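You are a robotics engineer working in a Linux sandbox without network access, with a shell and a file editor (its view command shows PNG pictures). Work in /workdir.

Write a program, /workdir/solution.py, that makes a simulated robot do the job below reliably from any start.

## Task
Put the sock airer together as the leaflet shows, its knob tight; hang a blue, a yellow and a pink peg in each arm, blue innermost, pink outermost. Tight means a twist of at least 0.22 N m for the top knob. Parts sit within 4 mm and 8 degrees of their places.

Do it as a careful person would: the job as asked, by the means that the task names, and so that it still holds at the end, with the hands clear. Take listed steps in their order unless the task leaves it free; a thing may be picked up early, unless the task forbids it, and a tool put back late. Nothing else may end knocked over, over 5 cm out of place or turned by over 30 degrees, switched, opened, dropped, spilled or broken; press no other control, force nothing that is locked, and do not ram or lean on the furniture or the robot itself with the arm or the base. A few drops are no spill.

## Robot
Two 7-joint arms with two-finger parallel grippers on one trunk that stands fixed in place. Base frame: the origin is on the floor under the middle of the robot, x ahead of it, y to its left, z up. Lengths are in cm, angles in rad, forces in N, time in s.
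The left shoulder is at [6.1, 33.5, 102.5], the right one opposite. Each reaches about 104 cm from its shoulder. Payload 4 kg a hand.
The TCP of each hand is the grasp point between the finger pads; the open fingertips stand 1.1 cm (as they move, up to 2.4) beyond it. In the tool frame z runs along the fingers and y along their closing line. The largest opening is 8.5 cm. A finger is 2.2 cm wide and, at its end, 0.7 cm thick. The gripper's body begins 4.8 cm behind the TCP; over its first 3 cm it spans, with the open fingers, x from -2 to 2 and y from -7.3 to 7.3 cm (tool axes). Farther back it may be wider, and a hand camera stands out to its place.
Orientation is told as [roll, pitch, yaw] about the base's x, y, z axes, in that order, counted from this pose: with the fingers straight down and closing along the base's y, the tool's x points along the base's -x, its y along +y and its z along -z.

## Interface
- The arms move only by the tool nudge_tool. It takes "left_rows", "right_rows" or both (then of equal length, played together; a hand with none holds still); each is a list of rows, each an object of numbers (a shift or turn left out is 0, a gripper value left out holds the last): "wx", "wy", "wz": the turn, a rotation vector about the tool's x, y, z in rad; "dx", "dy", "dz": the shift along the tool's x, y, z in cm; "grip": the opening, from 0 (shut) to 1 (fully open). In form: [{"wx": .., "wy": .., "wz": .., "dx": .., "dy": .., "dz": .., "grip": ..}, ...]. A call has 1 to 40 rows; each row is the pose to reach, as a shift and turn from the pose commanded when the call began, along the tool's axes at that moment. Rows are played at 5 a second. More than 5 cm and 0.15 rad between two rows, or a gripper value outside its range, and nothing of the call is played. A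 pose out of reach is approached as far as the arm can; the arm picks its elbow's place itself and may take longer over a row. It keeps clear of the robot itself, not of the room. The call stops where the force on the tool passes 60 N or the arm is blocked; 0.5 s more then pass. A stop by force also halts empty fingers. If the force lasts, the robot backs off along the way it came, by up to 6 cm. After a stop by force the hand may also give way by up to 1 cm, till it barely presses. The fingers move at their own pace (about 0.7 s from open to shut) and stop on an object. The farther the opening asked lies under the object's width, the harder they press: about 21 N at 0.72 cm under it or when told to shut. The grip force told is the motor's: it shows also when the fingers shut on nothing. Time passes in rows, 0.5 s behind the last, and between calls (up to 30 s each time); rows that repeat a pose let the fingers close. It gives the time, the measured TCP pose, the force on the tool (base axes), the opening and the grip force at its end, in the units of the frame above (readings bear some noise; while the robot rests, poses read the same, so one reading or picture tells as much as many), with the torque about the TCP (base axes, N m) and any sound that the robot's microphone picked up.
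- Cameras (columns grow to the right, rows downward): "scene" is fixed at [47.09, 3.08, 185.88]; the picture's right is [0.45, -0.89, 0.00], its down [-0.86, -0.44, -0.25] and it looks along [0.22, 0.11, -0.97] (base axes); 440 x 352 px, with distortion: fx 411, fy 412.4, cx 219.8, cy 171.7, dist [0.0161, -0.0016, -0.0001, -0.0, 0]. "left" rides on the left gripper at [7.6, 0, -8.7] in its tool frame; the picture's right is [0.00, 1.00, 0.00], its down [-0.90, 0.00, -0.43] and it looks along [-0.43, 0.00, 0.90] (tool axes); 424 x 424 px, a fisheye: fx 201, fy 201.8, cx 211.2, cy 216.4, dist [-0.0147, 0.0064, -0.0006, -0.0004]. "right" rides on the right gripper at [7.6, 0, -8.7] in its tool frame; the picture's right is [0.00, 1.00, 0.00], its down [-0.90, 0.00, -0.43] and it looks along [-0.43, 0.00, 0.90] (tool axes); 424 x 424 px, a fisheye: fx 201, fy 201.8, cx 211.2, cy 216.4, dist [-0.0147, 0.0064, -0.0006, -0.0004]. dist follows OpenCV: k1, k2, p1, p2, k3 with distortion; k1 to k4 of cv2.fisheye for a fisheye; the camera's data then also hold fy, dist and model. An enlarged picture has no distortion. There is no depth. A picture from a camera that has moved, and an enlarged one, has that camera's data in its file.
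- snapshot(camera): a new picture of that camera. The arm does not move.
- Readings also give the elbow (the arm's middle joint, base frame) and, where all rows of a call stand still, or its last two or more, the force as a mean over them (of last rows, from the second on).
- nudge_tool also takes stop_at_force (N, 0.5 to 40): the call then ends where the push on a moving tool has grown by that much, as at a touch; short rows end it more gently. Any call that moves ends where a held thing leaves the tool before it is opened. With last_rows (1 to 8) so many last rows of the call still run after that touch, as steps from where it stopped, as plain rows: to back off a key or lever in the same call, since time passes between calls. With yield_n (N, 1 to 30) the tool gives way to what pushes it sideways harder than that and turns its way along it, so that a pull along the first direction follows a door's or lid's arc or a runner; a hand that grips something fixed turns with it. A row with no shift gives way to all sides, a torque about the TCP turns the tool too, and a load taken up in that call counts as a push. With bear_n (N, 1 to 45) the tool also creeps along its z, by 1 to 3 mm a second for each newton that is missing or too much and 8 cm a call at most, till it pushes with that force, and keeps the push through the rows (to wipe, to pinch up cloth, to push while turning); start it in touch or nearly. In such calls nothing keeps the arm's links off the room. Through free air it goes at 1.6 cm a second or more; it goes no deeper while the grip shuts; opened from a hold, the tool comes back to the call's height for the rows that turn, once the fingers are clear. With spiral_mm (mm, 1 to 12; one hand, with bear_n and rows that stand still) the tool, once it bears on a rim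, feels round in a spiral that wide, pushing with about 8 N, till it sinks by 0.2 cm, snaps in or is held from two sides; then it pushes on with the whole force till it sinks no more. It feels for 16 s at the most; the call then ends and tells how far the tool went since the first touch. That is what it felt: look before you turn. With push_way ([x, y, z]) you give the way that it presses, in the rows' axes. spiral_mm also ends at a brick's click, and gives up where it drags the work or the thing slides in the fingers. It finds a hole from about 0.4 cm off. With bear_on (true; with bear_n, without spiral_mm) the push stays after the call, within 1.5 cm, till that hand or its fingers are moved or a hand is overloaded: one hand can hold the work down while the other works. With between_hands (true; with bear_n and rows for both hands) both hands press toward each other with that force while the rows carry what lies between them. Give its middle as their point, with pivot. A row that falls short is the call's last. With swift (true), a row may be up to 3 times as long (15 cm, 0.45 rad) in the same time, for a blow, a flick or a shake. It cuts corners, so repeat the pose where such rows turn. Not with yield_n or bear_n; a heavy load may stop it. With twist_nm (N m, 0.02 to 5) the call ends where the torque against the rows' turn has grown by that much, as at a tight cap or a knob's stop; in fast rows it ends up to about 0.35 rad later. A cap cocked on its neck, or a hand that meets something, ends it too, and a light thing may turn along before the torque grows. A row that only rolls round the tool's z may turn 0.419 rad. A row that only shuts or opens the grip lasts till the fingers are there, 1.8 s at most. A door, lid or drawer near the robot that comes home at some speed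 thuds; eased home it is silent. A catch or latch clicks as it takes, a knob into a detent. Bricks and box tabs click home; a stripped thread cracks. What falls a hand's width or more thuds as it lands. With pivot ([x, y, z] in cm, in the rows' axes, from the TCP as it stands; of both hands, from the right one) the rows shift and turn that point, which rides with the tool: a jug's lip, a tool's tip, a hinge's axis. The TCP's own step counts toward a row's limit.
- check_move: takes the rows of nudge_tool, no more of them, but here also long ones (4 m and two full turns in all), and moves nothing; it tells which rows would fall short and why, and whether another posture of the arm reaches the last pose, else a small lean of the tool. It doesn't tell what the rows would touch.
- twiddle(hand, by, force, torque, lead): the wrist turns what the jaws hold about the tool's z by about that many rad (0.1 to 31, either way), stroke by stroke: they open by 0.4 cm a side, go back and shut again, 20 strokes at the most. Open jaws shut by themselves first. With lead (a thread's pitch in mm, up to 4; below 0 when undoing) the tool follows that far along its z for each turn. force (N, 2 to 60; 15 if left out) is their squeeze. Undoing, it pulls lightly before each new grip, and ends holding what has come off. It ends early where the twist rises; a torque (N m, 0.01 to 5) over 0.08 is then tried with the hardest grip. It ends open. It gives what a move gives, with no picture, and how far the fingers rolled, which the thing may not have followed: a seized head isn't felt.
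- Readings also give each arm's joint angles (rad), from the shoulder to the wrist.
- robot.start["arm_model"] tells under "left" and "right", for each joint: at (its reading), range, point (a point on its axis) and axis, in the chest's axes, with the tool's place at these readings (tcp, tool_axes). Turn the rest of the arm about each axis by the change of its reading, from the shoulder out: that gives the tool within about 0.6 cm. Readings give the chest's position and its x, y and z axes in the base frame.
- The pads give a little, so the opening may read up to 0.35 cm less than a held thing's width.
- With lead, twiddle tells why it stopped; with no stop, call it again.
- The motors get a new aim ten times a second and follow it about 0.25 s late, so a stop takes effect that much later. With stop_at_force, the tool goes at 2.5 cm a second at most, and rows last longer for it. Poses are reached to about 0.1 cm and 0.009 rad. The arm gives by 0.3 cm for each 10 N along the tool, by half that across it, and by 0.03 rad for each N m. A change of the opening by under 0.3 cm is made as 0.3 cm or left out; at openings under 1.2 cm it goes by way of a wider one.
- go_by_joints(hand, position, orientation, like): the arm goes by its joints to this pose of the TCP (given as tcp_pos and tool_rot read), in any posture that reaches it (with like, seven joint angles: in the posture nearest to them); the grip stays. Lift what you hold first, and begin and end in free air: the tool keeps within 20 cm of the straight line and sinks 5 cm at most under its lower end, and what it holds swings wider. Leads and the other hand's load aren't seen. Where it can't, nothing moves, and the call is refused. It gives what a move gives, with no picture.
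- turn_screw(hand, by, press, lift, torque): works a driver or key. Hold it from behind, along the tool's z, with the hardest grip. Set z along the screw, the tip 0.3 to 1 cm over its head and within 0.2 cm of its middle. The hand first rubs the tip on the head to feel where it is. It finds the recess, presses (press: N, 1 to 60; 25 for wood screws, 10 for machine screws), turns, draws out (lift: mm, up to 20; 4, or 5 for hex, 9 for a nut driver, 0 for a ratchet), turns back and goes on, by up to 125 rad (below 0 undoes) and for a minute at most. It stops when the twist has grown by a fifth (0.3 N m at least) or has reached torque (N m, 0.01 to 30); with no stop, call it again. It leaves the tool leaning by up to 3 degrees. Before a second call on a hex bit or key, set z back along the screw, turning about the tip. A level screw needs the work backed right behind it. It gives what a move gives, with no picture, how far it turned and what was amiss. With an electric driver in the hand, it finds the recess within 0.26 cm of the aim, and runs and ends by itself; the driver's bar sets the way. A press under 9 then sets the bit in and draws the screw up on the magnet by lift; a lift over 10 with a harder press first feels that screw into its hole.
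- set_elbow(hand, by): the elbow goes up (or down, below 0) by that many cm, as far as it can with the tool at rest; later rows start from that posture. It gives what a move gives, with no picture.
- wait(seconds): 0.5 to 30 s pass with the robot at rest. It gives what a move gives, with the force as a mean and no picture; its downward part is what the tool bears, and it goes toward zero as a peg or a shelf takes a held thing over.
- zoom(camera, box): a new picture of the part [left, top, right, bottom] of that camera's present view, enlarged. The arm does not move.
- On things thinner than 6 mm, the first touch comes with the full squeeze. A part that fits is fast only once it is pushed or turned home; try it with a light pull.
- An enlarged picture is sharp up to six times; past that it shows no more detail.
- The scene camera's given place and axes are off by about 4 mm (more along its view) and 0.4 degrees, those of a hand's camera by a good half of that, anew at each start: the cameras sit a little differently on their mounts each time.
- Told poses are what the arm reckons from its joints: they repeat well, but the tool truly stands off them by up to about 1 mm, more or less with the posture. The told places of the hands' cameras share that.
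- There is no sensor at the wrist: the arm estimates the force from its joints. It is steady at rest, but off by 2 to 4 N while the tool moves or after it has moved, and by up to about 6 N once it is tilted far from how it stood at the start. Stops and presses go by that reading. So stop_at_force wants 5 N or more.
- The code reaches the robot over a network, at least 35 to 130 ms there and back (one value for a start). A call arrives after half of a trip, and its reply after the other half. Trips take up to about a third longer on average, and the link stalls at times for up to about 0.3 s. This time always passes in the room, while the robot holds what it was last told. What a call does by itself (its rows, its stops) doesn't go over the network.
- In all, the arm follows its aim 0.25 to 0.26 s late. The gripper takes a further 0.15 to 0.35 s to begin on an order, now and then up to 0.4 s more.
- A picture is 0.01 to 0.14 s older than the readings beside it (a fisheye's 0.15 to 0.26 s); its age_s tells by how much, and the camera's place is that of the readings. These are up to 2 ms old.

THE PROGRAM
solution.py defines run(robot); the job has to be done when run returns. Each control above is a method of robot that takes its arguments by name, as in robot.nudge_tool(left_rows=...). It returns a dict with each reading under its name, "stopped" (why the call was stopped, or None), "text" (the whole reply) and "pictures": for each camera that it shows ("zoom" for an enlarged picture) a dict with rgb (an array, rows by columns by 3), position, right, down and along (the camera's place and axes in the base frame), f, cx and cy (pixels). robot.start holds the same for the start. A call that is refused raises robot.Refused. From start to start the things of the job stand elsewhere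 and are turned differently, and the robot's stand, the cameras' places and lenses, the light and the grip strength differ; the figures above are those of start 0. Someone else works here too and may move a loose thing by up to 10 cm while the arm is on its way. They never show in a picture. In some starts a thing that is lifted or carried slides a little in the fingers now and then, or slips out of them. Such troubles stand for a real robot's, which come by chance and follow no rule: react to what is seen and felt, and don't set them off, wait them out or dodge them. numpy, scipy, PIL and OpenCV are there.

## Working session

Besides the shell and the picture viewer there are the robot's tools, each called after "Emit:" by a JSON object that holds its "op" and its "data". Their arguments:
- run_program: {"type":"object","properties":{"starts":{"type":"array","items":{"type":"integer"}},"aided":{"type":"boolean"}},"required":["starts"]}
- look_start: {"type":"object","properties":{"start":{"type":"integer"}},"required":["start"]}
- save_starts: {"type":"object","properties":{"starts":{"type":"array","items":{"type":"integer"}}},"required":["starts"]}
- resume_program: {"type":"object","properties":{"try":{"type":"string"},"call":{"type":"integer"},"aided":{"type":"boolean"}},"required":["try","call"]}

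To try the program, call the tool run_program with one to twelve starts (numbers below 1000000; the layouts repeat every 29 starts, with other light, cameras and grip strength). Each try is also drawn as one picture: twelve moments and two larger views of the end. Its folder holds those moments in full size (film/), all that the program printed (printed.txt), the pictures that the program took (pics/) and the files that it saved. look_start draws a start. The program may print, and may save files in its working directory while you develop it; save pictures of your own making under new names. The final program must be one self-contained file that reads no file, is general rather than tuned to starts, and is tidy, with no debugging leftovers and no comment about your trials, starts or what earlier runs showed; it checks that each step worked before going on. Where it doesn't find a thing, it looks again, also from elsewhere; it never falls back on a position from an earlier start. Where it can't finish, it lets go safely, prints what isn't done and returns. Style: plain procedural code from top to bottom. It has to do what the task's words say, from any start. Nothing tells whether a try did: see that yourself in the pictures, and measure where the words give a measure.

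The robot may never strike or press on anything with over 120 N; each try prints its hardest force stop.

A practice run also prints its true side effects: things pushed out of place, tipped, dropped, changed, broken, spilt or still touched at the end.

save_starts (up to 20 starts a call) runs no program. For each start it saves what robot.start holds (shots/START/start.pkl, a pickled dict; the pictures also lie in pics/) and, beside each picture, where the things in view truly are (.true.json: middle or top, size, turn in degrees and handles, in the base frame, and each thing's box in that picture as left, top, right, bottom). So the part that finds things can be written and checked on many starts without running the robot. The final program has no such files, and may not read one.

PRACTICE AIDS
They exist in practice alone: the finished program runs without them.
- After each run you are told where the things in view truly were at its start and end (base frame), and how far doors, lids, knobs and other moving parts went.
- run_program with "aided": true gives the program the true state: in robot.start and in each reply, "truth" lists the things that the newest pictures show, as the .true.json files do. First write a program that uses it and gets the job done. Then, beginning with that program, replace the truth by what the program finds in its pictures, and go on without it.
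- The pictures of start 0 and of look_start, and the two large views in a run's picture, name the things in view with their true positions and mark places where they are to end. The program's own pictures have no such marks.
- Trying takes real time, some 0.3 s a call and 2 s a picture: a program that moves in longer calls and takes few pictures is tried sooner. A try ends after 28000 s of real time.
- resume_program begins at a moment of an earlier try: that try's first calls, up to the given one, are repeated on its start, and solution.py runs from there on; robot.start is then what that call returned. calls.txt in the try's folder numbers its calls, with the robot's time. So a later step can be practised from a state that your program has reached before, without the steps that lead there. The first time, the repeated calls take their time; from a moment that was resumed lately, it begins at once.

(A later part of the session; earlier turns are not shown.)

```bash
cd /workdir && cat src/20_fit.py src/30_robot.py
```

```text
# ---------------------------------------------------------------- measuring in pictures

def project(view, points):
    local = (points - view["pose"][:3, 3]) @ view["pose"][:3, :3]
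    return local[..., :2] / np.maximum(local[..., 2:], 0.1) * view["f"] + view["centre"]


def sample(image, pixels):
    pixels = pixels.astype(np.float32)
    return cv2.remap(image, pixels[..., 0], pixels[..., 1], cv2.INTER_LINEAR, borderMode=cv2.BORDER_REPLICATE)


def in_picture(view, pixels, margin=2):
    return ((pixels > margin) & (pixels < np.array(view["rgb"].shape[1::-1]) - 1 - margin)).all(-1)


def visible_edges(model, where, view):
    """Edge samples that the view shows: points, pixels, outward normals, outline flags, lengths in pixels."""
    eye = apply(inverse(where), view["pose"][:3, 3])
    points, along, face_a, face_b, rounding = np.split(model["edges"], [3, 6, 9, 12], 1)
    sight = unit(eye - points)
    facing = np.sort(np.c_[(face_a * sight).sum(1), (face_b * sight).sum(1)], 1)
    outline = facing[:, 0] < 0
    outward = unit(np.cross(along, sight))
    outward *= np.where((outward * (face_a + face_b)).sum(1, keepdims=True) < 0, -1, 1)
    points = points + rounding * np.where(outline[:, None], outward, unit(face_a + face_b))
    keep = (facing[:, 1] > 0) & (outline | (rounding[:, 0] < 0.11) & (facing[:, 0] > 0.12))
    keep &= length(np.cross(unit(along), sight)) > 0.1
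    pixels = project(view, apply(where, points))
    keep &= in_picture(view, pixels)
    keep[keep] = ~hidden(points[keep], eye, model["core"])
    keep[keep] = ~hidden(apply(where, points[keep]), view["pose"][:3, 3], view["blockers"])
    points, pixels = points[keep], pixels[keep]
    tangent = project(view, apply(where, points + along[keep])) - pixels
    normals = unit(np.c_[-tangent[:, 1], tangent[:, 0]])
    beyond = project(view, apply(where, points + 0.01 * outward[keep])) - pixels
    normals *= np.sign((normals * beyond).sum(1, keepdims=True))
    return points, pixels, normals, outline[keep], length(tangent)


def nearest_edges(image, pixels, normals, reach):
    """For each pixel, how far along its normal the likeliest image edge lies, and its strength."""
    step = 0.5 if reach < 5 else 1.0
    offsets = np.arange(-reach - 2, reach + 2.1, step)
    line = pixels[:, None] + offsets[:, None] * normals[:, None]
    aside = np.c_[-normals[:, 1], normals[:, 0]][:, None]
    profile = sum(sample(image, line + k * aside) for k in (-2, 0, 2)) / 3
    slope = length(profile[:, 2:] - profile[:, :-2]) / (2 * step)
    left, peak, right = slope[:, :-2], slope[:, 1:-1], slope[:, 2:]
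    strength = peak ** 2 / (peak ** 2 + 12) * ((peak >= left) & (peak > right))
    liking = strength * np.sqrt(peak) * np.exp(-(1.5 * offsets[2:-2] / reach) ** 2)
    best = np.arange(len(pixels)), liking.argmax(1)
    between = (right - left)[best] / (2 * np.maximum((2 * peak - left - right)[best], 1e-3))
    return offsets[2:-2][best[1]] + step * np.clip(between, -1, 1), strength[best]


def nudged(where, change):
    return where @ pose(change[:3], turn(change[3:]))


def pixel_scale(view, point):
    return view["f"] / max((point - view["pose"][:3, 3]) @ view["pose"][:3, 2], 1)


def fit(model, where, view, expected, slack, about, reaches):
    """Moves the model onto the edges in the view.

    slack tells how far it may be from the expected pose: three shifts and three turns in the frame about.
    """
    firmness = np.diag(1 / np.square(slack))
    for reach in reaches:
        points, pixels, normals = visible_edges(model, where, view)[:3]
        if len(points) < 8:
            break
        points = apply(where, points)
        slopes = [project(view, points + 0.001 * axis) - pixels for axis in about[:3, :3].T]
        by_shift = np.stack([(slope * normals).sum(1) for slope in slopes], 1) * 1000
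        rows = np.c_[by_shift, np.cross(apply(inverse(about), points), by_shift)]
        offsets, strengths = nearest_edges(view["rgb"], pixels, normals, reach)
        back = inverse(about) @ expected @ inverse(where) @ about
        pull = firmness @ np.r_[back[:3, 3], turn_vector(back[:3, :3])]
        change = np.zeros(6)
        for scale in (0.8, 0.4, 0.25, 0.25):
            weights = strengths / (1 + ((offsets - rows @ change) / (scale * reach)) ** 2) ** 2 * 0.5 / reach
            change = np.linalg.solve((rows.T * weights) @ rows + firmness, (rows.T * weights) @ offsets + pull)
        where = nudged(about, change) @ inverse(about) @ where
    return where


GREY = [(0, 0.7, 0, 0.18), (0, -0.5, 0, 0.15), (1, -0.35, 0, 0.1), (-1, 0.35, 0, 0.1)]
# Each colour is a set of bounds on log(green / red), log(blue / red) and log(green).
COLOURS = {"mint": [(1, 0, 0, -0.06), (1, -0.6, 0, -0.09)], "blue": [(0, 0.5, 0, -0.14)],
           "pink": [(-1, 0, 0, -0.14), (-1.35, 1, 0, -0.06)], "brown": [(0, -0.7, 0, -0.36)],
           "yellow": [(1.15, -0.5, 0, -0.19), (0, -0.5, 0, -0.25)], "any": [(0, 0, 0, 1)],
           "white": GREY + [(0, 0, 0.3, -1.27)], "dark": GREY + [(0, 0, -0.3, 1.48)]}


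def chroma(rgb):
    red, green, blue = np.moveaxis(np.log(rgb + 4), -1, 0)
    return np.stack([green - red, blue - red, green], -1)


def tinted(view, colour):
    """The view's picture with a fourth layer that tells, from 0 to 1, where it has that colour."""
    bounds = np.array(COLOURS[colour], np.float32)
    if "chroma" not in view:
        view["chroma"] = chroma(view["rgb"])
    margin = np.min([view["chroma"] @ bound[:3] + bound[3] for bound in bounds], 0)
    return np.dstack([view["rgb"], np.clip(margin / 0.08 + 0.5, 0, 1)])


def rated(model, where, view, layers):
    """A pose with the share of the model's edges that the view confirms, and their net length."""
    _, pixels, normals, outline, lengths = visible_edges(model, where, view)
    if len(pixels) < 8:
        return Match(-np.inf, 0.0, where)
    offsets, strengths = nearest_edges(view["rgb"], pixels, normals, 2.5)
    inside, outside = sample(layers, np.array([pixels - 3 * normals, pixels + 3 * normals]))[..., 3]
    found = strengths * np.exp(-(offsets / 1.5) ** 2)
    found *= 0.2 + 0.8 * np.where(outline, inside, np.maximum(inside, outside))
    # Edges that fall on one another in the picture count once.
    pixels = pixels + offsets[:, None] * normals
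    between = pixels[:, None] - pixels
    across = (between * normals).sum(2)
    along = np.abs((between * normals[:, ::-1] * (-1, 1)).sum(2))
    overlap = np.exp(-(across / 3) ** 2) * np.maximum(1 - along / lengths, 0) * (normals @ normals.T) ** 4
    weights = lengths / overlap.sum(1) / pixel_scale(view, apply(where, model["middle"]))
    evidence = weights @ (found - np.where(outline, 0.4, 0.25))
    weights *= np.where(outline, 1, 0.5)
    return Match(evidence, weights @ found / (weights.sum() + 1.5), where)


def slid(model, guess, view, layers, span):
    """The guess, shifted across the view to where colour and contrast suit it best, and a score."""
    _, pixels, normals, outline, _ = visible_edges(model, guess, view)
    if outline.sum() < 8:
        return guess, 0.0
    scale = pixel_scale(view, apply(guess, model["middle"]))
    grain = np.clip(span / 7, 0.1, 0.35)
    steps = np.arange(-round(span / grain), round(span / grain) + 1) * grain
    shifts = np.stack(np.meshgrid(steps, steps), -1).reshape(-1, 1, 2)
    pixels, normals = (values[outline][::outline.sum() // 70 + 1] for values in (pixels, normals))
    inside, outside = (sample(layers, pixels + scale * (shifts + side * grain * normals)) for side in (-1, 1))
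    contrast = np.square(inside - outside)[..., :3].sum(-1)
    scores = (inside[..., 3] * (1 - 0.5 * outside[..., 3]) * contrast / (contrast + 400)).mean(1)
    return shifted(guess, view["pose"][:3, :2] @ shifts[scores.argmax(), 0]), scores.max()


def locate(model, guesses, view, layers, span, slack, about=None):
    """The match near one of the guesses that the view bears out best."""
    def frame(where):
        return pose(apply(where, model["middle"])) if about is None else about

    def settled(start, guess):
        reach = np.clip(0.45 * pixel_scale(view, apply(start, model["middle"])), 6, 12)
        where = fit(model, start, view, guess, slack, frame(start), (reach, 0.7 * reach, 4, 2.5, 2))
        return rated(model, where, view, layers), guess

    rough = sorted(((*slid(model, guess, view, layers, span), guess) for guess in guesses), key=lambda r: -r[1])
    results = [settled(start, guess) for start, _, guess in rough[:16]] + [settled(guesses[0], guesses[0])]
    chance = np.random.default_rng(0)
    scatter = np.minimum(slack, (0.15, 0.15, 0.3, 0.15, 0.15, 0.05))
    for kept, rounds in ((4, 3), (1, 6)):
        results = sorted(results, key=lambda result: -result[0].evidence)[:kept]
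        for k in list(range(len(results))) * rounds:
            match, guess = results[k]
            jolt = nudged(frame(match.pose), chance.normal(size=6) * scatter) @ inverse(frame(match.pose))
            results[k] = max(results[k], settled(jolt @ match.pose, guess), key=lambda result: result[0].evidence)
    return results[0][0]


# ---------------------------------------------------------------- the robot

def call(name, **arguments):
    reply = getattr(state["robot"], name)(**arguments)
    if "left_tcp_pos" in reply:
        state["reading"] = reply
    return reply


def reading(hand, name):
    return np.array(state["reading"][f"{hand}_{name}"], float)


def tool(hand):
    rotation = Rotation.from_euler("xyz", reading(hand, "tool_rot")).as_matrix()
    return pose(reading(hand, "tcp_pos"), rotation @ DOWN)


def posture(hand, poses):
    """With the elbow up: the span from shoulder to wrist, the wrist's bend, its downward part, and its roll."""
    wrist = wrist_of(hand, poses)
    span = length(wrist)
    across = unit(np.cross(wrist, Z))
    cosine = np.clip((span ** 2 + FOREARM ** 2 - UPPER_ARM ** 2) / (2 * span * FOREARM), -1, 1)[..., None]
    forearm = cosine * unit(wrist) - np.sqrt(1 - cosine ** 2) * np.cross(across, unit(wrist))
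    local = np.stack([np.cross(across, forearm), across, forearm], -2) @ poses[..., :3, :3]
    twist = np.arctan2(local[..., 1, 0] - local[..., 0, 1], local[..., 0, 0] + local[..., 1, 1])
    swivel = np.arctan2(-local[..., 1, 2], np.abs(local[..., 0, 2]) + 0.2)
    roll = (twist - swivel + np.pi) % (2 * np.pi) - np.pi
    return span, np.arccos(np.clip(local[..., 2, 2], -1, 1)), -local[..., 0, 2], roll


def strain(hand, poses):
    """How awkward tool poses are for the arm; infinite where they are out of its reach."""
    span, bend, downward, roll = posture(hand, poses)
    cost = (np.maximum(span - 64, 0) / 7) ** 2 + (roll / 2.5) ** 4 + (np.maximum(bend - 1.6, 0) / 0.35) ** 2
    cost = cost + 1.5 * np.clip((0.4 - downward) / 0.4, 0, 1) * np.clip((1.2 - bend) / 0.8, 0, 1)
    return np.where((span < STRETCH) & (span > 31) & (bend < 1.95) & (np.abs(roll) < 2.75), cost, np.inf)


def wrist_of(hand, poses):
    return poses[..., :3, 3] - WRIST_TO_TOOL * poses[..., :3, 2] - SHOULDER[hand]


def drawn_in(hand, goal):
    """The pose, shifted toward the shoulder as far as the arm's length asks."""
    wrist = wrist_of(hand, goal)
    excess = length(wrist[:2]) - np.sqrt(STRETCH ** 2 - 1 - wrist[2] ** 2)
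    return shifted(goal, -max(excess, 0) * unit(wrist * (1, 1, 0)))


def sweep(hand, start, goal, long_way=False):
    """Closely spaced poses that take the wrist round the shoulder; the tool may roll the long way."""
    wrists = [wrist_of(hand, end) for end in (start, goal)]
    headings = [np.arctan2(wrist[1], wrist[0]) for wrist in wrists]
    first, last = (turn(-Z * heading) @ end[:3, :3] for heading, end in zip(headings, (start, goal)))
    swing = turn_onto(first[:, 2], last[:, 2])
    roll = turn_vector((turn(swing) @ first).T @ last)[2]
    if long_way:
        roll -= np.copysign(2 * np.pi, roll)
    turning = np.hypot(length(swing), roll) + abs(headings[1] - headings[0])
    path = []
    for share in np.linspace(0, 1, int(max(apart(start, goal)[0], turning / 0.033)) + 2):
        heading, radius, height = np.array([headings, [length(wrist[:2]) for wrist in wrists],
                                            [start[2, 3], goal[2, 3]]]) @ (1 - share, share)
        rotation = turn(Z * heading) @ turn(share * swing) @ first @ turn(share * roll * Z)
        position = SHOULDER[hand] + turn(Z * heading) @ X * radius + WRIST_TO_TOOL * rotation[:, 2]
        path.append(drawn_in(hand, pose([*position[:2], height], rotation)))
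    return [start] + path[1:-1] + [goal]


def thinned(path):
    """As few of the poses as the limits on a row allow."""
    kept = [path[0]]
    for here, following in zip(path[1:], path[2:]):
        distance, angle = apart(kept[-1], following)
        if distance > 4.1 or angle > 0.135:
            kept.append(here)
    return kept[1:] + [path[-1]]


def steps(start, goal, step):
    distance, angle = apart(start, goal)
    count = int(max(distance / step, angle / 0.1)) + 1
    return [blend(start, goal, (k + 1) / count) for k in range(count)]


def rows_for(hand, path):
    moves = [inverse(state["aim"][hand]) @ goal for goal in path]
    values = [np.r_[turn_vector(move[:3, :3]), move[:3, 3]].tolist() for move in moves]
    return {f"{hand}_rows": [dict(zip(("wx", "wy", "wz", "dx", "dy", "dz"), row)) for row in values]}


def follow(hand, path, **options):
    """Plays the poses; tells whether the tool got to the last one. A lost load is a setback."""
    while path:
        part = list(itertools.takewhile(lambda goal: apart(state["aim"][hand], goal)[1] < 2.8, path[:40]))
        path = path[len(part):]
        stopped = call("nudge_tool", **rows_for(hand, part), **options)["stopped"]
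        distance, angle = apart(part[-1], tool(hand))
        leeway = 1 + GIVE * options.get("stop_at_force", 0)
        arrived = not stopped and distance < leeway and angle < 0.08 * leeway
        state["aim"][hand] = part[-1] if arrived else tool(hand)
        check_load(hand)
        if not arrived:
            return False
    return True


def check_load(hand):
    """Keeps track of a held part."""
    load = state["load"][hand]
    if load:
        load["part"]["pose"] = tool(hand) @ load["hold"]
    if load and reading(hand, "opening") < load["width"] - 0.6:
        state["load"][hand] = None
        load["part"].update(status="missing", pose=np.eye(4))
        raise Setback(f"the {load['part']['name']} left the {hand} hand")


def glide(hand, path):
    """Follows poses through free air and comes to rest."""
    if not follow(hand, path + path[-1:] * 3):
        raise Setback(f"the {hand} hand did not get where it was sent")
    distance, angle = apart(state["aim"][hand], tool(hand))
    share = 1.0 if distance > 0.13 or angle > 0.01 else 0.3
    state["aim"][hand] = blend(state["aim"][hand], tool(hand), share)


def slide(hand, goal, step=2.5):
    glide(hand, steps(state["aim"][hand], goal, step))


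def press(hand, goal, force, step=0.4):
    """Moves straight toward a pose until the push has grown by force, and then eases off."""
    if follow(hand, steps(state["aim"][hand], goal, step) + [goal], stop_at_force=force):
        if apart(goal, tool(hand))[0] > 0.25:
            follow(hand, [tool(hand)] * 2)


def grip(hand, opening):
    if abs(reading(hand, "opening") - opening) > 0.25:
        call("nudge_tool", **{f"{hand}_rows": [{"grip": float(np.clip(opening / FULL_OPENING, 0, 1))}]})


def told_pose(picture):
    axes = np.array([picture["right"], picture["down"], picture["along"]]).T
    return pose(picture["position"], Rotation.from_matrix(axes).as_matrix())


def camera_pose(camera):
    told = state["mount"][camera] if camera == "scene" else tool(camera) @ state["mount"][camera]
    return told @ state["correction"][camera]


def zoom_box(camera, rays):
    """The part of the camera's own picture that holds the rays, or None."""
    lens = state["lens"][camera]
    angles = np.arctan2(length(rays[:, :2]), rays[:, 2])
    radii = angles if lens.get("model") == "fisheye" else np.tan(np.minimum(angles, 1.3))
    pixels = lens["f"] * radii[:, None] * unit(rays[:, :2]) + (lens["cx"], lens["cy"])
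    low = np.maximum(np.floor(pixels.min(0)) - 1, 0)
    high = np.minimum(np.ceil(pixels.max(0)) + 2, lens["rgb"].shape[1::-1])
    return [int(v) for v in (*low, *high)] if (high - low).min() >= 12 else None


def enlargement(camera, to_rays, columns, rows):
    """Those columns and rows of a view, from one enlarged picture; not a number where it shows nothing."""
    size = columns[1] - columns[0], rows[1] - rows[0]
    box = zoom_box(camera, np.array([(u, v, 1) for u in np.linspace(*columns, 3)
                                     for v in np.linspace(*rows, 3)]) @ to_rays.T)
    if not box:
        return np.full((size[1], size[0], 3), np.nan)
    picture = call("zoom", camera=camera, box=box)["pictures"]["zoom"]
    lens = np.c_[picture["f"] * X, picture["f"] * Y, [picture["cx"], picture["cy"], 1]]
    warp = lens @ to_rays @ np.c_[X, Y, [columns[0], rows[0], 1]]
    return cv2.warpPerspective(picture["rgb"].astype(np.float32), warp, size, borderValue=(np.nan,) * 3,
                               flags=cv2.INTER_LINEAR | cv2.WARP_INVERSE_MAP)


def look(camera, centre, radius, scale=None):
    """A view round a point, from one enlargement.

    With a scale, in pixels to the cm, it is put together from several, and faces straight down where it can.
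    """
    size = 400 if scale is None else int(2 * radius * scale)
    eye = camera_pose(camera)
    sight = centre - eye[:3, 3]
    along = -Z if scale and unit(sight)[2] < -0.75 else unit(sight)
    tilt = pose(rotation=turn(turn_onto(Z, along @ eye[:3, :3])))
    f = size / (2 * radius) * (sight @ along)
    view = {"pose": eye @ tilt, "f": f, "centre": np.zeros(2), "camera": camera, "blockers": NO_BOXES}
    view["centre"] = size / 2 - project(view, centre)
    to_rays = tilt[:3, :3] @ inverse(np.c_[f * X, f * Y, [*view["centre"], 1]])
    canvas = np.full((size, size, 3), (150, 125, 95), np.float32)
    cuts = np.linspace(0, size, int(np.ceil(size / 400)) + 1).astype(int)
    tiles = list(itertools.product(zip(cuts, cuts[1:]), repeat=2)) if size > 400 else []
    for count, (columns, rows) in enumerate([((0, size), (0, size))] + tiles):
        fresh = enlargement(camera, to_rays, columns, rows)
        seen = np.isfinite(fresh[..., 0])
        if seen.any():
            patch = canvas[slice(*rows), slice(*columns)]
            exposure = np.median((patch[seen] + 1) / (fresh[seen] + 1), 0) if count else 1
            patch[seen] = fresh[seen] * exposure
    view["rgb"] = cv2.GaussianBlur(canvas, (0, 0), 0.7) * state["gains"][camera]
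    return view


def wake(robot):
    state.clear()
    state.update(robot=robot, reading=robot.start, lens={}, mount={}, correction={}, gains={})
    state.update(aim={hand: tool(hand) for hand in HANDS}, load=dict.fromkeys(HANDS))
    for camera in ("scene",) + HANDS:
        picture = robot.start["pictures"].get(camera) or call("snapshot", camera=camera)["pictures"][camera]
        base = np.eye(4) if camera == "scene" else tool(camera)
        state["lens"][camera] = picture
        state["mount"][camera] = inverse(base) @ told_pose(picture)
        state["correction"][camera] = np.eye(4)
        state["gains"][camera] = np.ones(3, np.float32)


def facing(position, heading, lean=0.0):
    """A tool pose with the camera on the side of heading, and the fingers leaning that way."""
    return pose(position, turn(Z * (heading + np.pi)) @ turn(Y * lean) @ DOWN)


def heading_of(hand, point):
    return np.arctan2(point[1] - SHOULDER[hand][1], point[0] - SHOULDER[hand][0])


def swing_over(hand, goal):
    """Goes to a pose by the joints, into the plain posture with the elbow up."""
    like = [-SIDE[hand] * heading_of(hand, goal[:3, 3] - WRIST_TO_TOOL * goal[:3, 2]), 0.4, 0, 1.6, 0, 1.1,
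            float(posture(hand, goal)[3])]
    angles = Rotation.from_matrix(goal[:3, :3] @ DOWN).as_euler("xyz")
    call("go_by_joints", hand=hand, position=goal[:3, 3].tolist(), orientation=angles.tolist(), like=like)
    call("wait", seconds=0.5)
    state["aim"][hand] = tool(hand)
    check_load(hand)


def table_middle():
    eye = camera_pose("scene")
    return eye[:3, 3] + eye[:3, 2] * (TABLE - eye[2, 3]) / eye[2, 2]


def rest_pose(hand, outward=85 * DEG):
    heading = heading_of(hand, table_middle()) + SIDE[hand] * outward
    return facing(SHOULDER[hand] + turn(Z * heading) @ (29, 0, 4), heading)


def viewpoint(hand, point):
    """A pose from which the hand's camera overlooks the table round a point."""
    return drawn_in(hand, facing([*point[:2], 98], heading_of(hand, point), 28 * DEG))
```

```bash
cd /workdir && cat src/40_survey.py src/50_plan.py
```

```text
# ---------------------------------------------------------------- finding the things

# The ways in which each kind of thing can lie, as turns from upright.
RESTS = {"board": [0 * X], "foot": [0 * X], "post": [90 * DEG * X], "hub": [0 * X, 90 * DEG * X],
         "arm": [k * 45 * DEG * X for k in range(8)], "knob": [0 * X, 90 * DEG * X, 180 * DEG * X],
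         "peg": [90 * DEG * X, 90 * DEG * Y, 180 * DEG * X]}
FLAT = (10, 10, 0.01, 0.001, 0.001, 0.5)
LEVEL = (10, 10, 0.6, 0.002, 0.002, 0.5)
TUMBLED = (10, 10, 1.0, 0.3, 0.3, 0.5)
UNROLLED = (1, 1, 1, 0.002, 0.2, 0.2)
STANDING = (1, 1, 0.03, 0.01, 0.01, 0.05)
SEEN = 0.38
TABLE_TOP = boxes((-100, 200, -200, 200, TABLE - 50, TABLE))


def things(*statuses, kind=None):
    return [thing for thing in state["things"] if thing["status"] in statuses and kind in (None, thing["kind"])]


def add_thing(kind, colour, where=np.eye(4), status="missing"):
    name = f"{colour} peg" if kind == "peg" else kind
    state["things"].append({"number": len(state["things"]), "name": name, "kind": kind, "colour": colour,
                            "pose": where, "status": status, "standing": False, "host": None, "shunned": 0.0})


def middle_of(thing):
    return apply(thing["pose"], SHAPES[thing["kind"]]["middle"])


def solids_of(group, key="solids"):
    return np.concatenate([NO_BOXES] + [placed(thing["pose"], SHAPES[thing["kind"]][key]) for thing in group])


def limbs(hand):
    """Boxes round one of the robot's arms and its gripper."""
    joints = [SHOULDER[hand], reading(hand, "elbow"), SHOULDER[hand] + wrist_of(hand, tool(hand))]
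    links = [placed(pose(a, turn(turn_onto(Z, unit(b - a)))), boxes((-5, 5, -5, 5, -5, length(b - a) + 5)))
             for a, b in zip(joints, joints[1:])]
    return np.concatenate(links + [placed(tool(hand), hand_solids(reading(hand, "opening")))])


def present_but(*subjects):
    return [thing for thing in things("loose", "fitted", "held") if thing not in subjects]


def screened(view, *subjects):
    """The view, knowing of all that may hide the subjects in it."""
    robot = [placed(tool(hand), finger_screens(reading(hand, "opening"))) if hand == view["camera"] else limbs(hand)
             for hand in HANDS]
    view["blockers"] = np.concatenate([TABLE_TOP, solids_of(present_but(*subjects), "core")] + robot)
    return view


def blank_view(eye, blockers):
    """A view without a picture, wide enough for anything, to tell what an eye would see."""
    return {"pose": eye, "f": 1.0, "centre": np.full(2, 50.0), "rgb": np.zeros((100, 100)), "blockers": blockers}


def in_sight(thing, view):
    """The share of a thing's edges that nothing hides in the view."""
    shown, total = (len(visible_edges(SHAPES[thing["kind"]], thing["pose"], one)[0])
                    for one in (screened(view, thing), blank_view(view["pose"], NO_BOXES)))
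    return shown / max(total, 1)


def laid(kind, point, rotation):
    """The pose of a thing that lies turned that way with its middle over the point."""
    where = pose(point - rotation @ SHAPES[kind]["middle"], rotation)
    ground = TABLE if kind in ("board", "foot") else BOARD
    return shifted(where, Z * (ground - corners(placed(where, SHAPES[kind]["solids"]))[..., 2].min()))


def levelled(kind, where):
    """The pose, turned about the thing's middle until it lies on a face; an arm is only rolled."""
    up = unit(where[2, :3] * (kind != "arm", 1, 1))
    face = np.sign(up) * (np.arange(3) == np.abs(up).argmax())
    middle = pose(SHAPES[kind]["middle"])
    return where @ middle @ pose(rotation=turn(turn_onto(face, up))) @ inverse(middle)


def turned_right(match, view, layers, lying):
    """Of the four ways in which an arm's bar fills one place, that which the view and its supports bear out."""
    halves = [np.r_[boxes((-6.8, 0, -1.1, 1.1, -0.4, 0.4)), SHAPES["arm"]["solids"][1:]],
              boxes((-1.2, 6.8, -1.1, 1.1, -0.4, 0.4))]
    doubt = 0.01 * apart(view["pose"], match.pose)[0]

    def merit(way):
        gaps = [abs(clearance(placed(way.pose, half), view["blockers"])) for half in halves if lying]
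        return way.evidence - sum(max(gap - doubt, 0) / doubt for gap in gaps)

    flips = [pose(rotation=turn(np.pi * axis)) for axis in (0 * X, X, Y, Z)]
    return max((rated(SHAPES["arm"], match.pose @ flip, view, layers) for flip in flips), key=merit)


def grounded(kind, match, view):
    """The match, shifted a little along the line of sight until the thing rests on what is under it."""
    sight = match.pose[:3, 3] - view["pose"][:3, 3]
    poses = [shifted(match.pose, share * sight) for share in np.linspace(0.016, -0.016, 25)]
    free = gaps(placed(poses, SHAPES[kind]["solids"]), view["blockers"], 1).reshape(25, -1).min(1) > 0.02
    return match if free[0] or not free.any() else match._replace(pose=poses[free.argmax()])


def locate_lying(kind, guesses, view, layers, span):
    """Like locate, for a thing that lies flat unless the view clearly tells otherwise."""
    if kind in ("board", "foot"):
        return locate(SHAPES[kind], guesses, view, layers, span, FLAT)
    free = locate(SHAPES[kind], guesses, view, layers, span, TUMBLED)
    if kind == "arm":
        free = turned_right(free, view, layers, True)
        flat = locate(SHAPES[kind], [levelled(kind, free.pose)], view, layers, 0.2, UNROLLED, free.pose)
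    else:
        flat = locate(SHAPES[kind], [levelled(kind, free.pose)], view, layers, 0.2, LEVEL)
    return grounded(kind, flat if flat.evidence > 0.94 * free.evidence - 0.4 else free, view)


def find_again(thing, view, span=1.5):
    """Measures a loose thing near its last place; tells whether it is there."""
    kind, layers = thing["kind"], tinted(view, thing["colour"])
    if thing["standing"]:
        match = locate(SHAPES[kind], [thing["pose"]], screened(view, thing), layers, span, STANDING)
    else:
        turns = {"arm": [turn(roll) for roll in RESTS["arm"]], "peg": [np.eye(3), turn(Z * 90 * DEG)]}.get(kind, [np.eye(3)])
        guesses = [thing["pose"] @ pose(rotation=rotation) for rotation in turns]
        match = locate_lying(kind, guesses, screened(view, thing), layers, span)
    thing["quality"] = match.share
    if match.share > SEEN:
        thing["pose"] = match.pose
    return match.share > SEEN


def blot(view, layers, solids):
    """Takes the colour out of the view where the solids are."""
    mask = np.ones(layers.shape[:2], np.uint8)
    for outline in project(view, corners(solids)):
        cv2.fillConvexPoly(mask, cv2.convexHull(np.clip(outline, -9999, 9999).astype(np.int32)), 0)
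    layers[..., 3] *= mask


def blobs(view, layers, kind):
    """Where on the table patches of colour lie that could be a thing of that kind."""
    eye = view["pose"]
    area = {"board": 600, "foot": 170, "hub": 24, "arm": 18, "knob": 12, "peg": 5, "post": 20}[kind]
    mask = cv2.morphologyEx((layers[..., 3] > 0.5).astype(np.uint8), cv2.MORPH_OPEN, np.ones((5, 5), np.uint8))
    found = []
    for contour in cv2.findContours(mask, cv2.RETR_LIST, cv2.CHAIN_APPROX_SIMPLE)[0]:
        centre, sides, _ = cv2.minAreaRect(contour)
        ray = eye[:3, :3] @ np.r_[(centre - view["centre"]) / view["f"], 1]
        point = eye[:3, 3] + ray * (BOARD + 1 - eye[2, 3]) / min(ray[2], -0.05)
        scale = pixel_scale(view, point)
        if 0.3 < cv2.contourArea(contour) / scale ** 2 / area < 12 and (kind == "board" or on_table(point)):
            found.append((point, np.clip(abs(max(sides) / scale / 2 - SHAPES[kind]["radius"]) + 1.5, 2, 12)))
    return found


def on_table(point):
    places = [apply(inverse(board["pose"]), point) for board in things("loose", kind="board")]
    return any(abs(x) < 36 and -12 < y < 42 for x, y, _ in places)


def seek(group, view):
    """Looks all over the view for missing things that are alike."""
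    kind, colour = group[0]["kind"], group[0]["colour"]
    layers = tinted(view, colour)
    blot(view, layers, grown(solids_of(t for t in things("loose", "fitted") if t["colour"] == colour), 0.35))
    yaws = np.linspace(0, 2 * np.pi, int(7 * SHAPES[kind]["radius"]), endpoint=False)
    for thing in group:
        best = Match(0, SEEN, None)
        for point, span in blobs(view, layers, kind):
            guesses = [laid(kind, point, turn(Z * yaw) @ turn(rest)) for rest in RESTS[kind] for yaw in yaws]
            best = max(best, locate_lying(kind, guesses, screened(view), layers, span), key=lambda m: m.share)
            if best.share > 0.62:
                break
        if best.pose is None:
            return
        thing.update(pose=best.pose, status="loose", standing=False, quality=best.share)
        blot(view, layers, grown(solids_of([thing]), 0.35))


def seek_standing(group, view):
    """Looks for pegs in the racks, or for the post in its stand."""
    kind, layers = group[0]["kind"], tinted(view, group[0]["colour"])
    group = list(group)
    for board in things("loose", kind="board"):
        for place in RACK_PLACES if kind == "peg" else [STAND_PLACE]:
            guess = board["pose"] @ place
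            if group and all(apart(guess, thing["pose"])[0] > 2 for thing in things("loose", kind=kind)):
                match = locate(SHAPES[kind], [guess], screened(view), layers, 0.7, STANDING)
                if match.share > SEEN:
                    group.pop().update(pose=match.pose, status="loose", standing=True, quality=match.share)


def relocate(thing, where):
    """Notes a new pose of a thing; what is fitted on it goes along."""
    for guest in things("fitted"):
        if guest["host"] is thing:
            relocate(guest, where @ inverse(thing["pose"]) @ guest["pose"])
    thing["pose"] = where


def find_airer(view):
    """Measures what is built so far as one body, wherever it may have been pushed."""
    built = things("fitted")
    foot = built[0]["pose"]
    model = joined([(SHAPES[thing["kind"]], inverse(foot) @ thing["pose"]) for thing in built])
    layers = np.maximum(tinted(view, "white"), tinted(view, "mint"))
    for span, yaws in ((1.5, [0]), (12, np.arange(-45, 45, 4) * DEG)):
        match = locate(model, [foot @ spin(yaw) for yaw in yaws], screened(view, *built), layers, span, FLAT)
        if match.share > SEEN:
            relocate(built[0], match.pose)
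            return


def survey(view):
    """Measures anew the things that the view shows well, and seeks the missing ones in it."""
    if things("fitted") and in_sight(things("fitted")[0], view) > 0.3:
        find_airer(view)
    for thing in things("loose"):
        shown = in_sight(thing, view)
        if shown > 0.4 and not find_again(thing, view) and shown > 0.6:
            thing["status"] = "missing"
    for name in dict.fromkeys(thing["name"] for thing in things("missing")):
        for search in (seek_standing, seek):
            group = [thing for thing in things("missing") if thing["name"] == name]
            if group and (search is seek or group[0]["kind"] in ("peg", "post")):
                search(group, view)


def balance(view, share):
    """Sets the camera's colours so that the table's wood, the brighter half of the view's middle, has its true hue."""
    middle = slice(*(int(len(view["rgb"]) * (1 + side * share) / 2) for side in (-1, 1)))
    values = chroma(view["rgb"][middle, middle]).reshape(-1, 3)
    green, blue, _ = np.median(values[values[:, 2] >= np.median(values[:, 2])], 0) - (-0.16, -0.43, 0)
    gains = np.exp([green, 0, green - blue]).astype(np.float32)
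    state["gains"][view["camera"]] *= gains
    view["rgb"] *= gains


def align(view, model, where, span, slack):
    """Corrects the camera's place by how far a model whose pose is known seems to be off."""
    eye = camera_pose(view["camera"])
    match = locate(model, [where], view, tinted(view, "any"), span, slack, eye)
    if match.share > SEEN:
        state["correction"][view["camera"]] @= inverse(eye) @ where @ inverse(match.pose) @ eye
    return match.share > SEEN


def list_things():
    state["things"] = []
    for kind, colour, count in (("board", "brown", 2), ("foot", "white", 1), ("post", "any", 1),
                                ("hub", "white", 1), *(("peg", colour, 4) for colour in SLOTS),
                                ("arm", "mint", 4), ("knob", "dark", 1)):
        for _ in range(count):
            add_thing(kind, colour)


# ---------------------------------------------------------------- choosing grasps

FINGER_ROOM = 0.9
HOVER = pose((0, 0, -6))
HANDOVER_COST = 4.0
# How many like positions a part has in its seat, and how far above the seat it first meets its host.
SYMMETRY = {"foot": 1, "post": 4, "hub": 4, "arm": 1, "knob": 12, "peg": 2}
ENTRY = {"foot": 0.0, "post": 3.0, "hub": 4.4, "arm": 2.0, "knob": 1.4, "peg": 4.6}


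def fan(site, closing, inward, width, depths, most_lean, cost=0.0, room=FINGER_ROOM):
    """Grasps that lean about the closing line; the fingers pass the site by depth in the inward direction."""
    grasps = []
    for lean, depth, side in itertools.product(np.arange(-most_lean, most_lean + 1, 15) * DEG, depths, (1, -1)):
        along = turn(lean * closing) @ inward
        tip = site + inward * (depth - 0.45 - 0.65 * abs(np.sin(lean))) + 0.45 * along
        rotation = np.c_[side * np.cross(closing, along), side * closing, along]
        grasps.append((pose(tip - fingertip(width) * along, rotation), width, width + room, cost))
    return grasps


def grasp_list(kind):
    sideways = [(X, Y), (X, -Y), (Y, X), (Y, -X)]
    if kind == "foot":
        fans = [fan(3.7 * Z, closing, -Z, 3.2, [1.2], 45) for closing in (X, Y)]
    elif kind == "post":
        fans = [fan(12.5 * Z, closing, -Z, 1.6, [1.3], 30) for closing in (X, Y)]
        fans += [fan(z * Z, *way, 1.6, [0.65, 1.3], 60) for way in sideways for z in (3, 7.5, 11.5)]
    elif kind == "hub":
        fans = [fan(aside * np.cross(closing, Z), closing, inward, 5.6, [0.2, 0.8], 60, abs(aside))
                for closing in (X, Y) for inward in (Z, -Z) for aside in (-1.6, 0, 1.6)]
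        fans += [fan(0 * Z, *way, 5.6, [-0.8], 30, 1.0) for way in sideways]
    elif kind == "knob":
        fans = [fan(0.8 * Z, turn(Z * angle * DEG) @ X, inward, 4.05, [0.55], 75)
                for angle in range(15, 180, 30) for inward in (Z, -Z)]
    elif kind == "peg":
        fans = [fan(-0.7 * Z, Y, -Z, 1.4, [0.45], 60), fan(-0.7 * Z, X, -Z, 2.0, [0.15, 0.45], 60, 0.5)]
        for closing, inward in sideways:
            fans.append(fan(-0.6 * Z, closing, inward, closing @ (2.0, 1.4, 0), [0.5], 60, 0.7))
            fans.append(fan(-4.4 * Z, closing, inward, closing @ (1.4, 0.9, 0), [0.35, 0.6], 60, 0.5))
    else:
        fans = [fan(x * X, Y, inward, 2.2, [0.25, 0.6, 1.1], 75)
                for x in (-5, -3.6, 0, 3.4, 5.6) for inward in (Z, -Z)]
        fans += [fan(x * X, Z, inward, 0.8, [-0.2, 0.3, 0.9], 60) for x in (-3.9, 0, 3.4, 6) for inward in (Y, -Y)]
        # Taken askew, the bar squares itself up between the pads.
        for skew, x, side in itertools.product((-0.6, -0.3, 0.3, 0.6), (-5, 0, 5.6), (1, -1)):
            _, across, up = turn(X * skew).T
            fans.append(fan(x * X, across, side * up, 2.2, [0.6], 30, 6 * abs(skew), 1.1))
            fans.append(fan(x * X, up, side * across, 0.8, [0.4], 30, 6 * abs(skew), 1.8))
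            fans.append(fan(x * X, turn(Z * skew) @ Y, side * Z, 2.2, [0.25], 45, 8 * abs(skew), 1 + 3 * abs(skew)))
    return sum(fans, [])


def grasp_table(kind, grasps):
    """The grasps as arrays, with the hand's boxes in the part's frame and costs for holding and for seating."""
    poses, widths, openings, costs = map(np.array, zip(*grasps))
    solids = SHAPES[kind]["solids"]
    hands = np.array([placed(where, hand_solids(opening, width)) for where, width, opening, _ in grasps])
    pad = np.array([(x, 0, -z) for x in np.linspace(-0.95, 0.95, 8) for z in np.arange(0.05, 3, 0.1)])
    points = np.array([apply(where, pad + fingertip(width) * Z) for where, width in zip(poses, widths)])
    local = np.einsum("bak,gpbk->gpba", solids[:, 6:].reshape(-1, 3, 3), points[:, :, None] - solids[:, :3])
    contact = 6.6 * (np.abs(local) < solids[:, 3:6]).all(3).any(2).mean(1)
    palm = gaps(hands[:, 8], solids, 1.0)
    holding = np.where(palm > 0.2, costs + (1.1 / (contact + 0.1)) ** 2, np.inf)

    lean = np.arccos(np.clip(-poses[:, 2, 2], -1, 1))
    spot = TENON * X * (kind == "arm")
    lever = length((points[:, 95] - spot)[:, :2])
    camera_aside = length((poses @ (7.6, 0, -8.7, 1))[:, :2] - spot[:2])
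    seating = (lean / (55 * DEG)) ** 2 + (lever / 3.5) ** 2 + 0.6 * np.clip(1 - camera_aside / 5, 0, 1)
    return {"poses": poses, "widths": widths, "openings": openings, "hands": hands, "holding": holding,
            "seating": np.where(lean < 80 * DEG, seating, np.inf)}


def obstacles(*subjects):
    """The table, the leaflet behind the boards and all things but the subjects, as boxes."""
    leaflet = placed(bench_frame(), boxes((-34, 34, 37, 70, 0, 10), (-34, 34, 39, 70, 0, 45)))
    known = [thing for thing in things("loose", "fitted", "missing", "fixed") if thing not in subjects]
    return np.concatenate([TABLE_TOP, leaflet, solids_of(known)])


def bench_frame():
    """Midway between the two racks, with x along them and y away from the robot."""
    first, second = (thing["pose"] for thing in state["things"] if thing["kind"] == "board")
    return blend(first, second, 0.5)


def crowding(hands, solids):
    """A cost for how near each of several sets of the hand's boxes comes to the solids."""
    margins = np.array([0, 0, 0.1, 0.15] * 2 + [0.5] * 6)
    room = gaps(hands.reshape(-1, 15), solids, 1.3).reshape(-1, len(margins)) - margins
    costs = (0.7 * np.exp(-np.maximum(room, 0) / 0.09) + 0.2 * np.maximum(0.8 - room, 0) + 8 * np.maximum(-room, 0))
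    return np.where(room.min(1, initial=1) > -0.45, costs.sum(1), np.inf)


def stance_costs(table, where, solids, base, rise):
    """For each hand and grasp, the cost of holding a part there, and of coming and going."""
    poses = where @ table["poses"]
    costs = np.array([base + strain(hand, poses) + 0.2 * strain(hand, shifted(poses, Z * rise))
                      + 0.1 * strain(hand, poses @ pose(-3 * Z)) for hand in HANDS])
    open_ones = np.isfinite(costs).any(0)
    costs[:, open_ones] += crowding(table["hands"][open_ones], placed(inverse(where), solids))
    return costs


def picking_costs(part):
    table = state["grasps"][part["kind"]]
    lean = np.arccos(np.clip(-(part["pose"] @ table["poses"])[:, 2, 2], -1, 1))
    base = np.where(lean < 85 * DEG, table["holding"] + part["shunned"] + (lean / (70 * DEG)) ** 2, np.inf)
    return stance_costs(table, part["pose"], obstacles(part), base, 3)


def like_poses(kind, where):
    return [where @ spin(2 * np.pi * k / SYMMETRY[kind]) for k in range(SYMMETRY[kind])]


def seating_costs(part, where, table):
    """For each like position in the seat, each hand and each grasp, the cost of putting the part in."""
    return np.array([stance_costs(table, one, obstacles(part), table["seating"], ENTRY[part["kind"]] + 1.5)
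                     for one in like_poses(part["kind"], where)])


def meeting_poses(kind):
    """Poses over the table in which a part might pass from hand to hand."""
    spots = apply(bench_frame(), [(x, 8, 0) for x in range(-36, 37, 12)])
    spots = sorted(spots, key=lambda spot: max(length(spot - SHOULDER[hand]) for hand in HANDS))[:3]
    turns = Rotation.random(250, random_state=0).as_matrix()
    return np.array([pose(spot + Z * height - rotation @ SHAPES[kind]["middle"], rotation)
                     for spot in spots for height in (20, 30) for rotation in turns])


def meeting_strain(hand, meetings, grasp):
    """The strain of holding the part at each meeting, with the wrist on its own side and well up."""
    poses = meetings @ grasp
    wrists = wrist_of(hand, poses) + SHOULDER[hand]
    aside = SIDE[hand] * np.cross(unit(meetings[:, :3, 3] * (1, 1, 0)), wrists)[:, 2]
    cost = strain(hand, poses) + 0.2 * strain(hand, poses @ HOVER) + 0.3 * (1 + poses[:, 2, 2]) ** 2
    return np.where((aside > 8) & (wrists[:, 2] > 88), cost + 0.01 * (meetings[:, 2, 3] - 90), np.inf)


def best_handover(part, giver, table, before, after):
    """The cheapest way to pass a part on: its cost, the giver's and taker's grasps, and the meeting pose.

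    before holds the costs so far for the giver's grasps in table, after those to come for the taker's.
    """
    taking, meetings, solids = state["grasps"][part["kind"]], meeting_poses(part["kind"]), obstacles(part)
    after = after + taking["holding"] + part["shunned"] + HANDOVER_COST
    takers = np.argsort(after)[:min(np.isfinite(after).sum(), 120)]
    strains = np.array([meeting_strain(OTHER[giver], meetings, grasp) for grasp in taking["poses"][takers]])
    best = np.inf, None, None, None
    for given in np.argsort(before):
        if before[given] + after.min() + 0.5 >= best[0]:
            break
        costs = before[given] + after[takers] + crowding(taking["hands"][takers], grown(table["hands"][given], 0.6))
        fitting = np.nonzero(costs < best[0])[0]
        costs = costs[fitting, None] + strains[fitting] + meeting_strain(giver, meetings, table["poses"][given])
        for row, meeting in zip(*np.unravel_index(np.argsort(costs, None)[:200], costs.shape)):
            if costs[row, meeting] >= best[0]:
                break
            taken = takers[fitting[row]]
            if clearance(placed(meetings[meeting], np.r_[table["hands"][given], taking["hands"][taken]]), solids) > 3:
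                best = costs[row, meeting], given, taken, meetings[meeting]
    return best


def passing_costs(part, giver, after):
    """For a spread of the giver's grasps, the rough cost of passing the part on and having it seated."""
    table = state["grasps"][part["kind"]]
    takers = np.argsort(after + table["holding"])[:25]
    costs = np.full(len(table["poses"]), np.inf)
    firm = np.nonzero(table["holding"] < 1.5)[0]
    for given in np.random.default_rng(0).permutation(firm)[:250]:
        nearness = crowding(table["hands"][takers], grown(table["hands"][given], 0.8))
        costs[given] = HANDOVER_COST + 1.5 + np.min((after + table["holding"])[takers] + nearness)
    return costs


def best_way(part, where, table, before):
    """How to get a part into its seat from grasps with these costs so far: straight, or by the other hand."""
    totals = before + seating_costs(part, where, table)
    position, side, grasp = np.unravel_index(totals.argmin(), totals.shape)
    best = {"cost": totals.min(), "hand": HANDS[side], "grasp": grasp, "position": position, "meeting": None}
    if part["kind"] == "foot" or best["cost"] < before.min() + HANDOVER_COST + 1.5:
        return best
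    after = seating_costs(part, where, state["grasps"][part["kind"]]).min(0)
    for passes, (side, hand) in itertools.product((1, 2), enumerate(HANDS)):
        if before[side].min() + passes * (HANDOVER_COST + 1) + after[(side + passes) % 2].min() < best["cost"]:
            onward = after[1 - side] if passes == 1 else passing_costs(part, OTHER[hand], after[side])
            cost, grasp, taken, meeting = best_handover(part, hand, table, before[side], onward)
            if cost < best["cost"]:
                best = {"cost": cost, "hand": hand, "grasp": grasp, "taken": taken, "meeting": meeting}
    return best


def cheapest_pairing(costs):
    """The least sum of costs[..., part, seat] that gives each part a seat, and the seats in that order."""
    parts, seats = costs.shape[-2:]
    orders = np.array(list(itertools.permutations(range(seats), parts)))
    sums = costs[..., np.arange(parts), orders].sum(-1)
    return sums.min(-1), orders[sums.argmin(-1)]


def pair_costs(picking, seating):
    """The cost for each part and seat; where no one grasp serves both, that of a handover."""
    straight = (picking[:, None] + seating[..., None, :, :, :]).min((-1, -2))
    passed = picking.min((1, 2))[:, None] + seating.min((-1, -2))[..., None, :] + HANDOVER_COST + 2
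    return np.minimum(np.minimum(straight, passed), 99)


def next_pair(parts, seats):
    """Shares like parts out among their seats, and gives the easiest pair."""
    table = state["grasps"][parts[0]["kind"]]
    costs = pair_costs(np.array([picking_costs(part) for part in parts]),
                       np.array([seating_costs(parts[0], seat_pose(seat), table).min(0) for seat in seats]))
    order = cheapest_pairing(costs)[1]
    first = costs[np.arange(len(parts)), order].argmin()
    return parts[first], seats[order[first]]


def building_site(foot):
    """A free place for the foot from which the hands reach the knob and the outer slots best."""
    table, solids = state["grasps"]["peg"], obstacles(foot)[1:]
    picking = np.array([picking_costs(peg) for peg in things("loose", "missing") if peg["colour"] == "pink"])
    upright = np.nonzero(np.isfinite(table["seating"]) & (table["widths"] == 1.4) & (table["holding"] < 0.7))[0]
    slots = np.array([like_poses("peg", spin(k * np.pi / 2) @ pose((13.2, 0, 20.1))) for k in range(4)])
    sites = [(-0.5, foot["pose"])]
    for x, y in itertools.product(range(-8, 9, 2), range(3, 16, 2)):
        spot = bench_frame() @ pose((x, y, TABLE - BOARD))
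        path = steps(foot["pose"], pose(spot[:3, 3], foot["pose"][:3, :3]), 2)
        room = clearance(placed(path, SHAPES["foot"]["solids"]), solids)
        if room > 0.7:
            sites += [(0.5 / room, spot @ spin(yaw * DEG)) for yaw in range(0, 90, 15)]

    def cost(site):
        extra, where = site
        x, y, _ = apply(inverse(bench_frame()), where[:3, 3])
        poses = shifted((where @ slots)[:, :, None] @ table["poses"][upright], 6 * Z)
        seating = np.stack([strain(hand, poses).min(1) + table["seating"][upright] for hand in HANDS], 1)
        top = where[:3, 3] + 25 * Z
        turning = min(strain(hand, facing(top, heading_of(hand, top))) for hand in HANDS)
        pegging = cheapest_pairing(pair_costs(picking[..., upright], seating))[0]
        return extra + min(turning, 50) + 0.4 * pegging + (x / 6) ** 2 - 0.08 * min(y, 11)

    return min(sites, key=cost)[1]


def seat_pose(seat):
    return seat["host"]["part"]["pose"] @ seat["offset"]


def list_seats():
    """The leaflet's steps: each seat names the part that it takes, and lies at an offset on an earlier one."""
    def seat(name, host, offset):
        height = host["height"] + offset[2, 3] if host else TABLE
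        return {"name": name, "host": host, "offset": offset, "height": height, "part": None, "done": False}

    foot = seat("foot", None, None)
    post = seat("post", foot, pose(2.2 * Z))
    hub = seat("hub", post, pose(14.6 * Z))
    arms = [seat("arm", hub, spin(k * np.pi / 2) @ pose((8, 0, 1.5))) for k in range(4)]
    pegs = [seat(f"{colour} peg", arm, pose((x, 0, 1.8))) for colour, x in SLOTS.items() for arm in arms]
    return [foot, post, hub, *arms, seat("knob", hub, pose(1.9 * Z)), *pegs]
```

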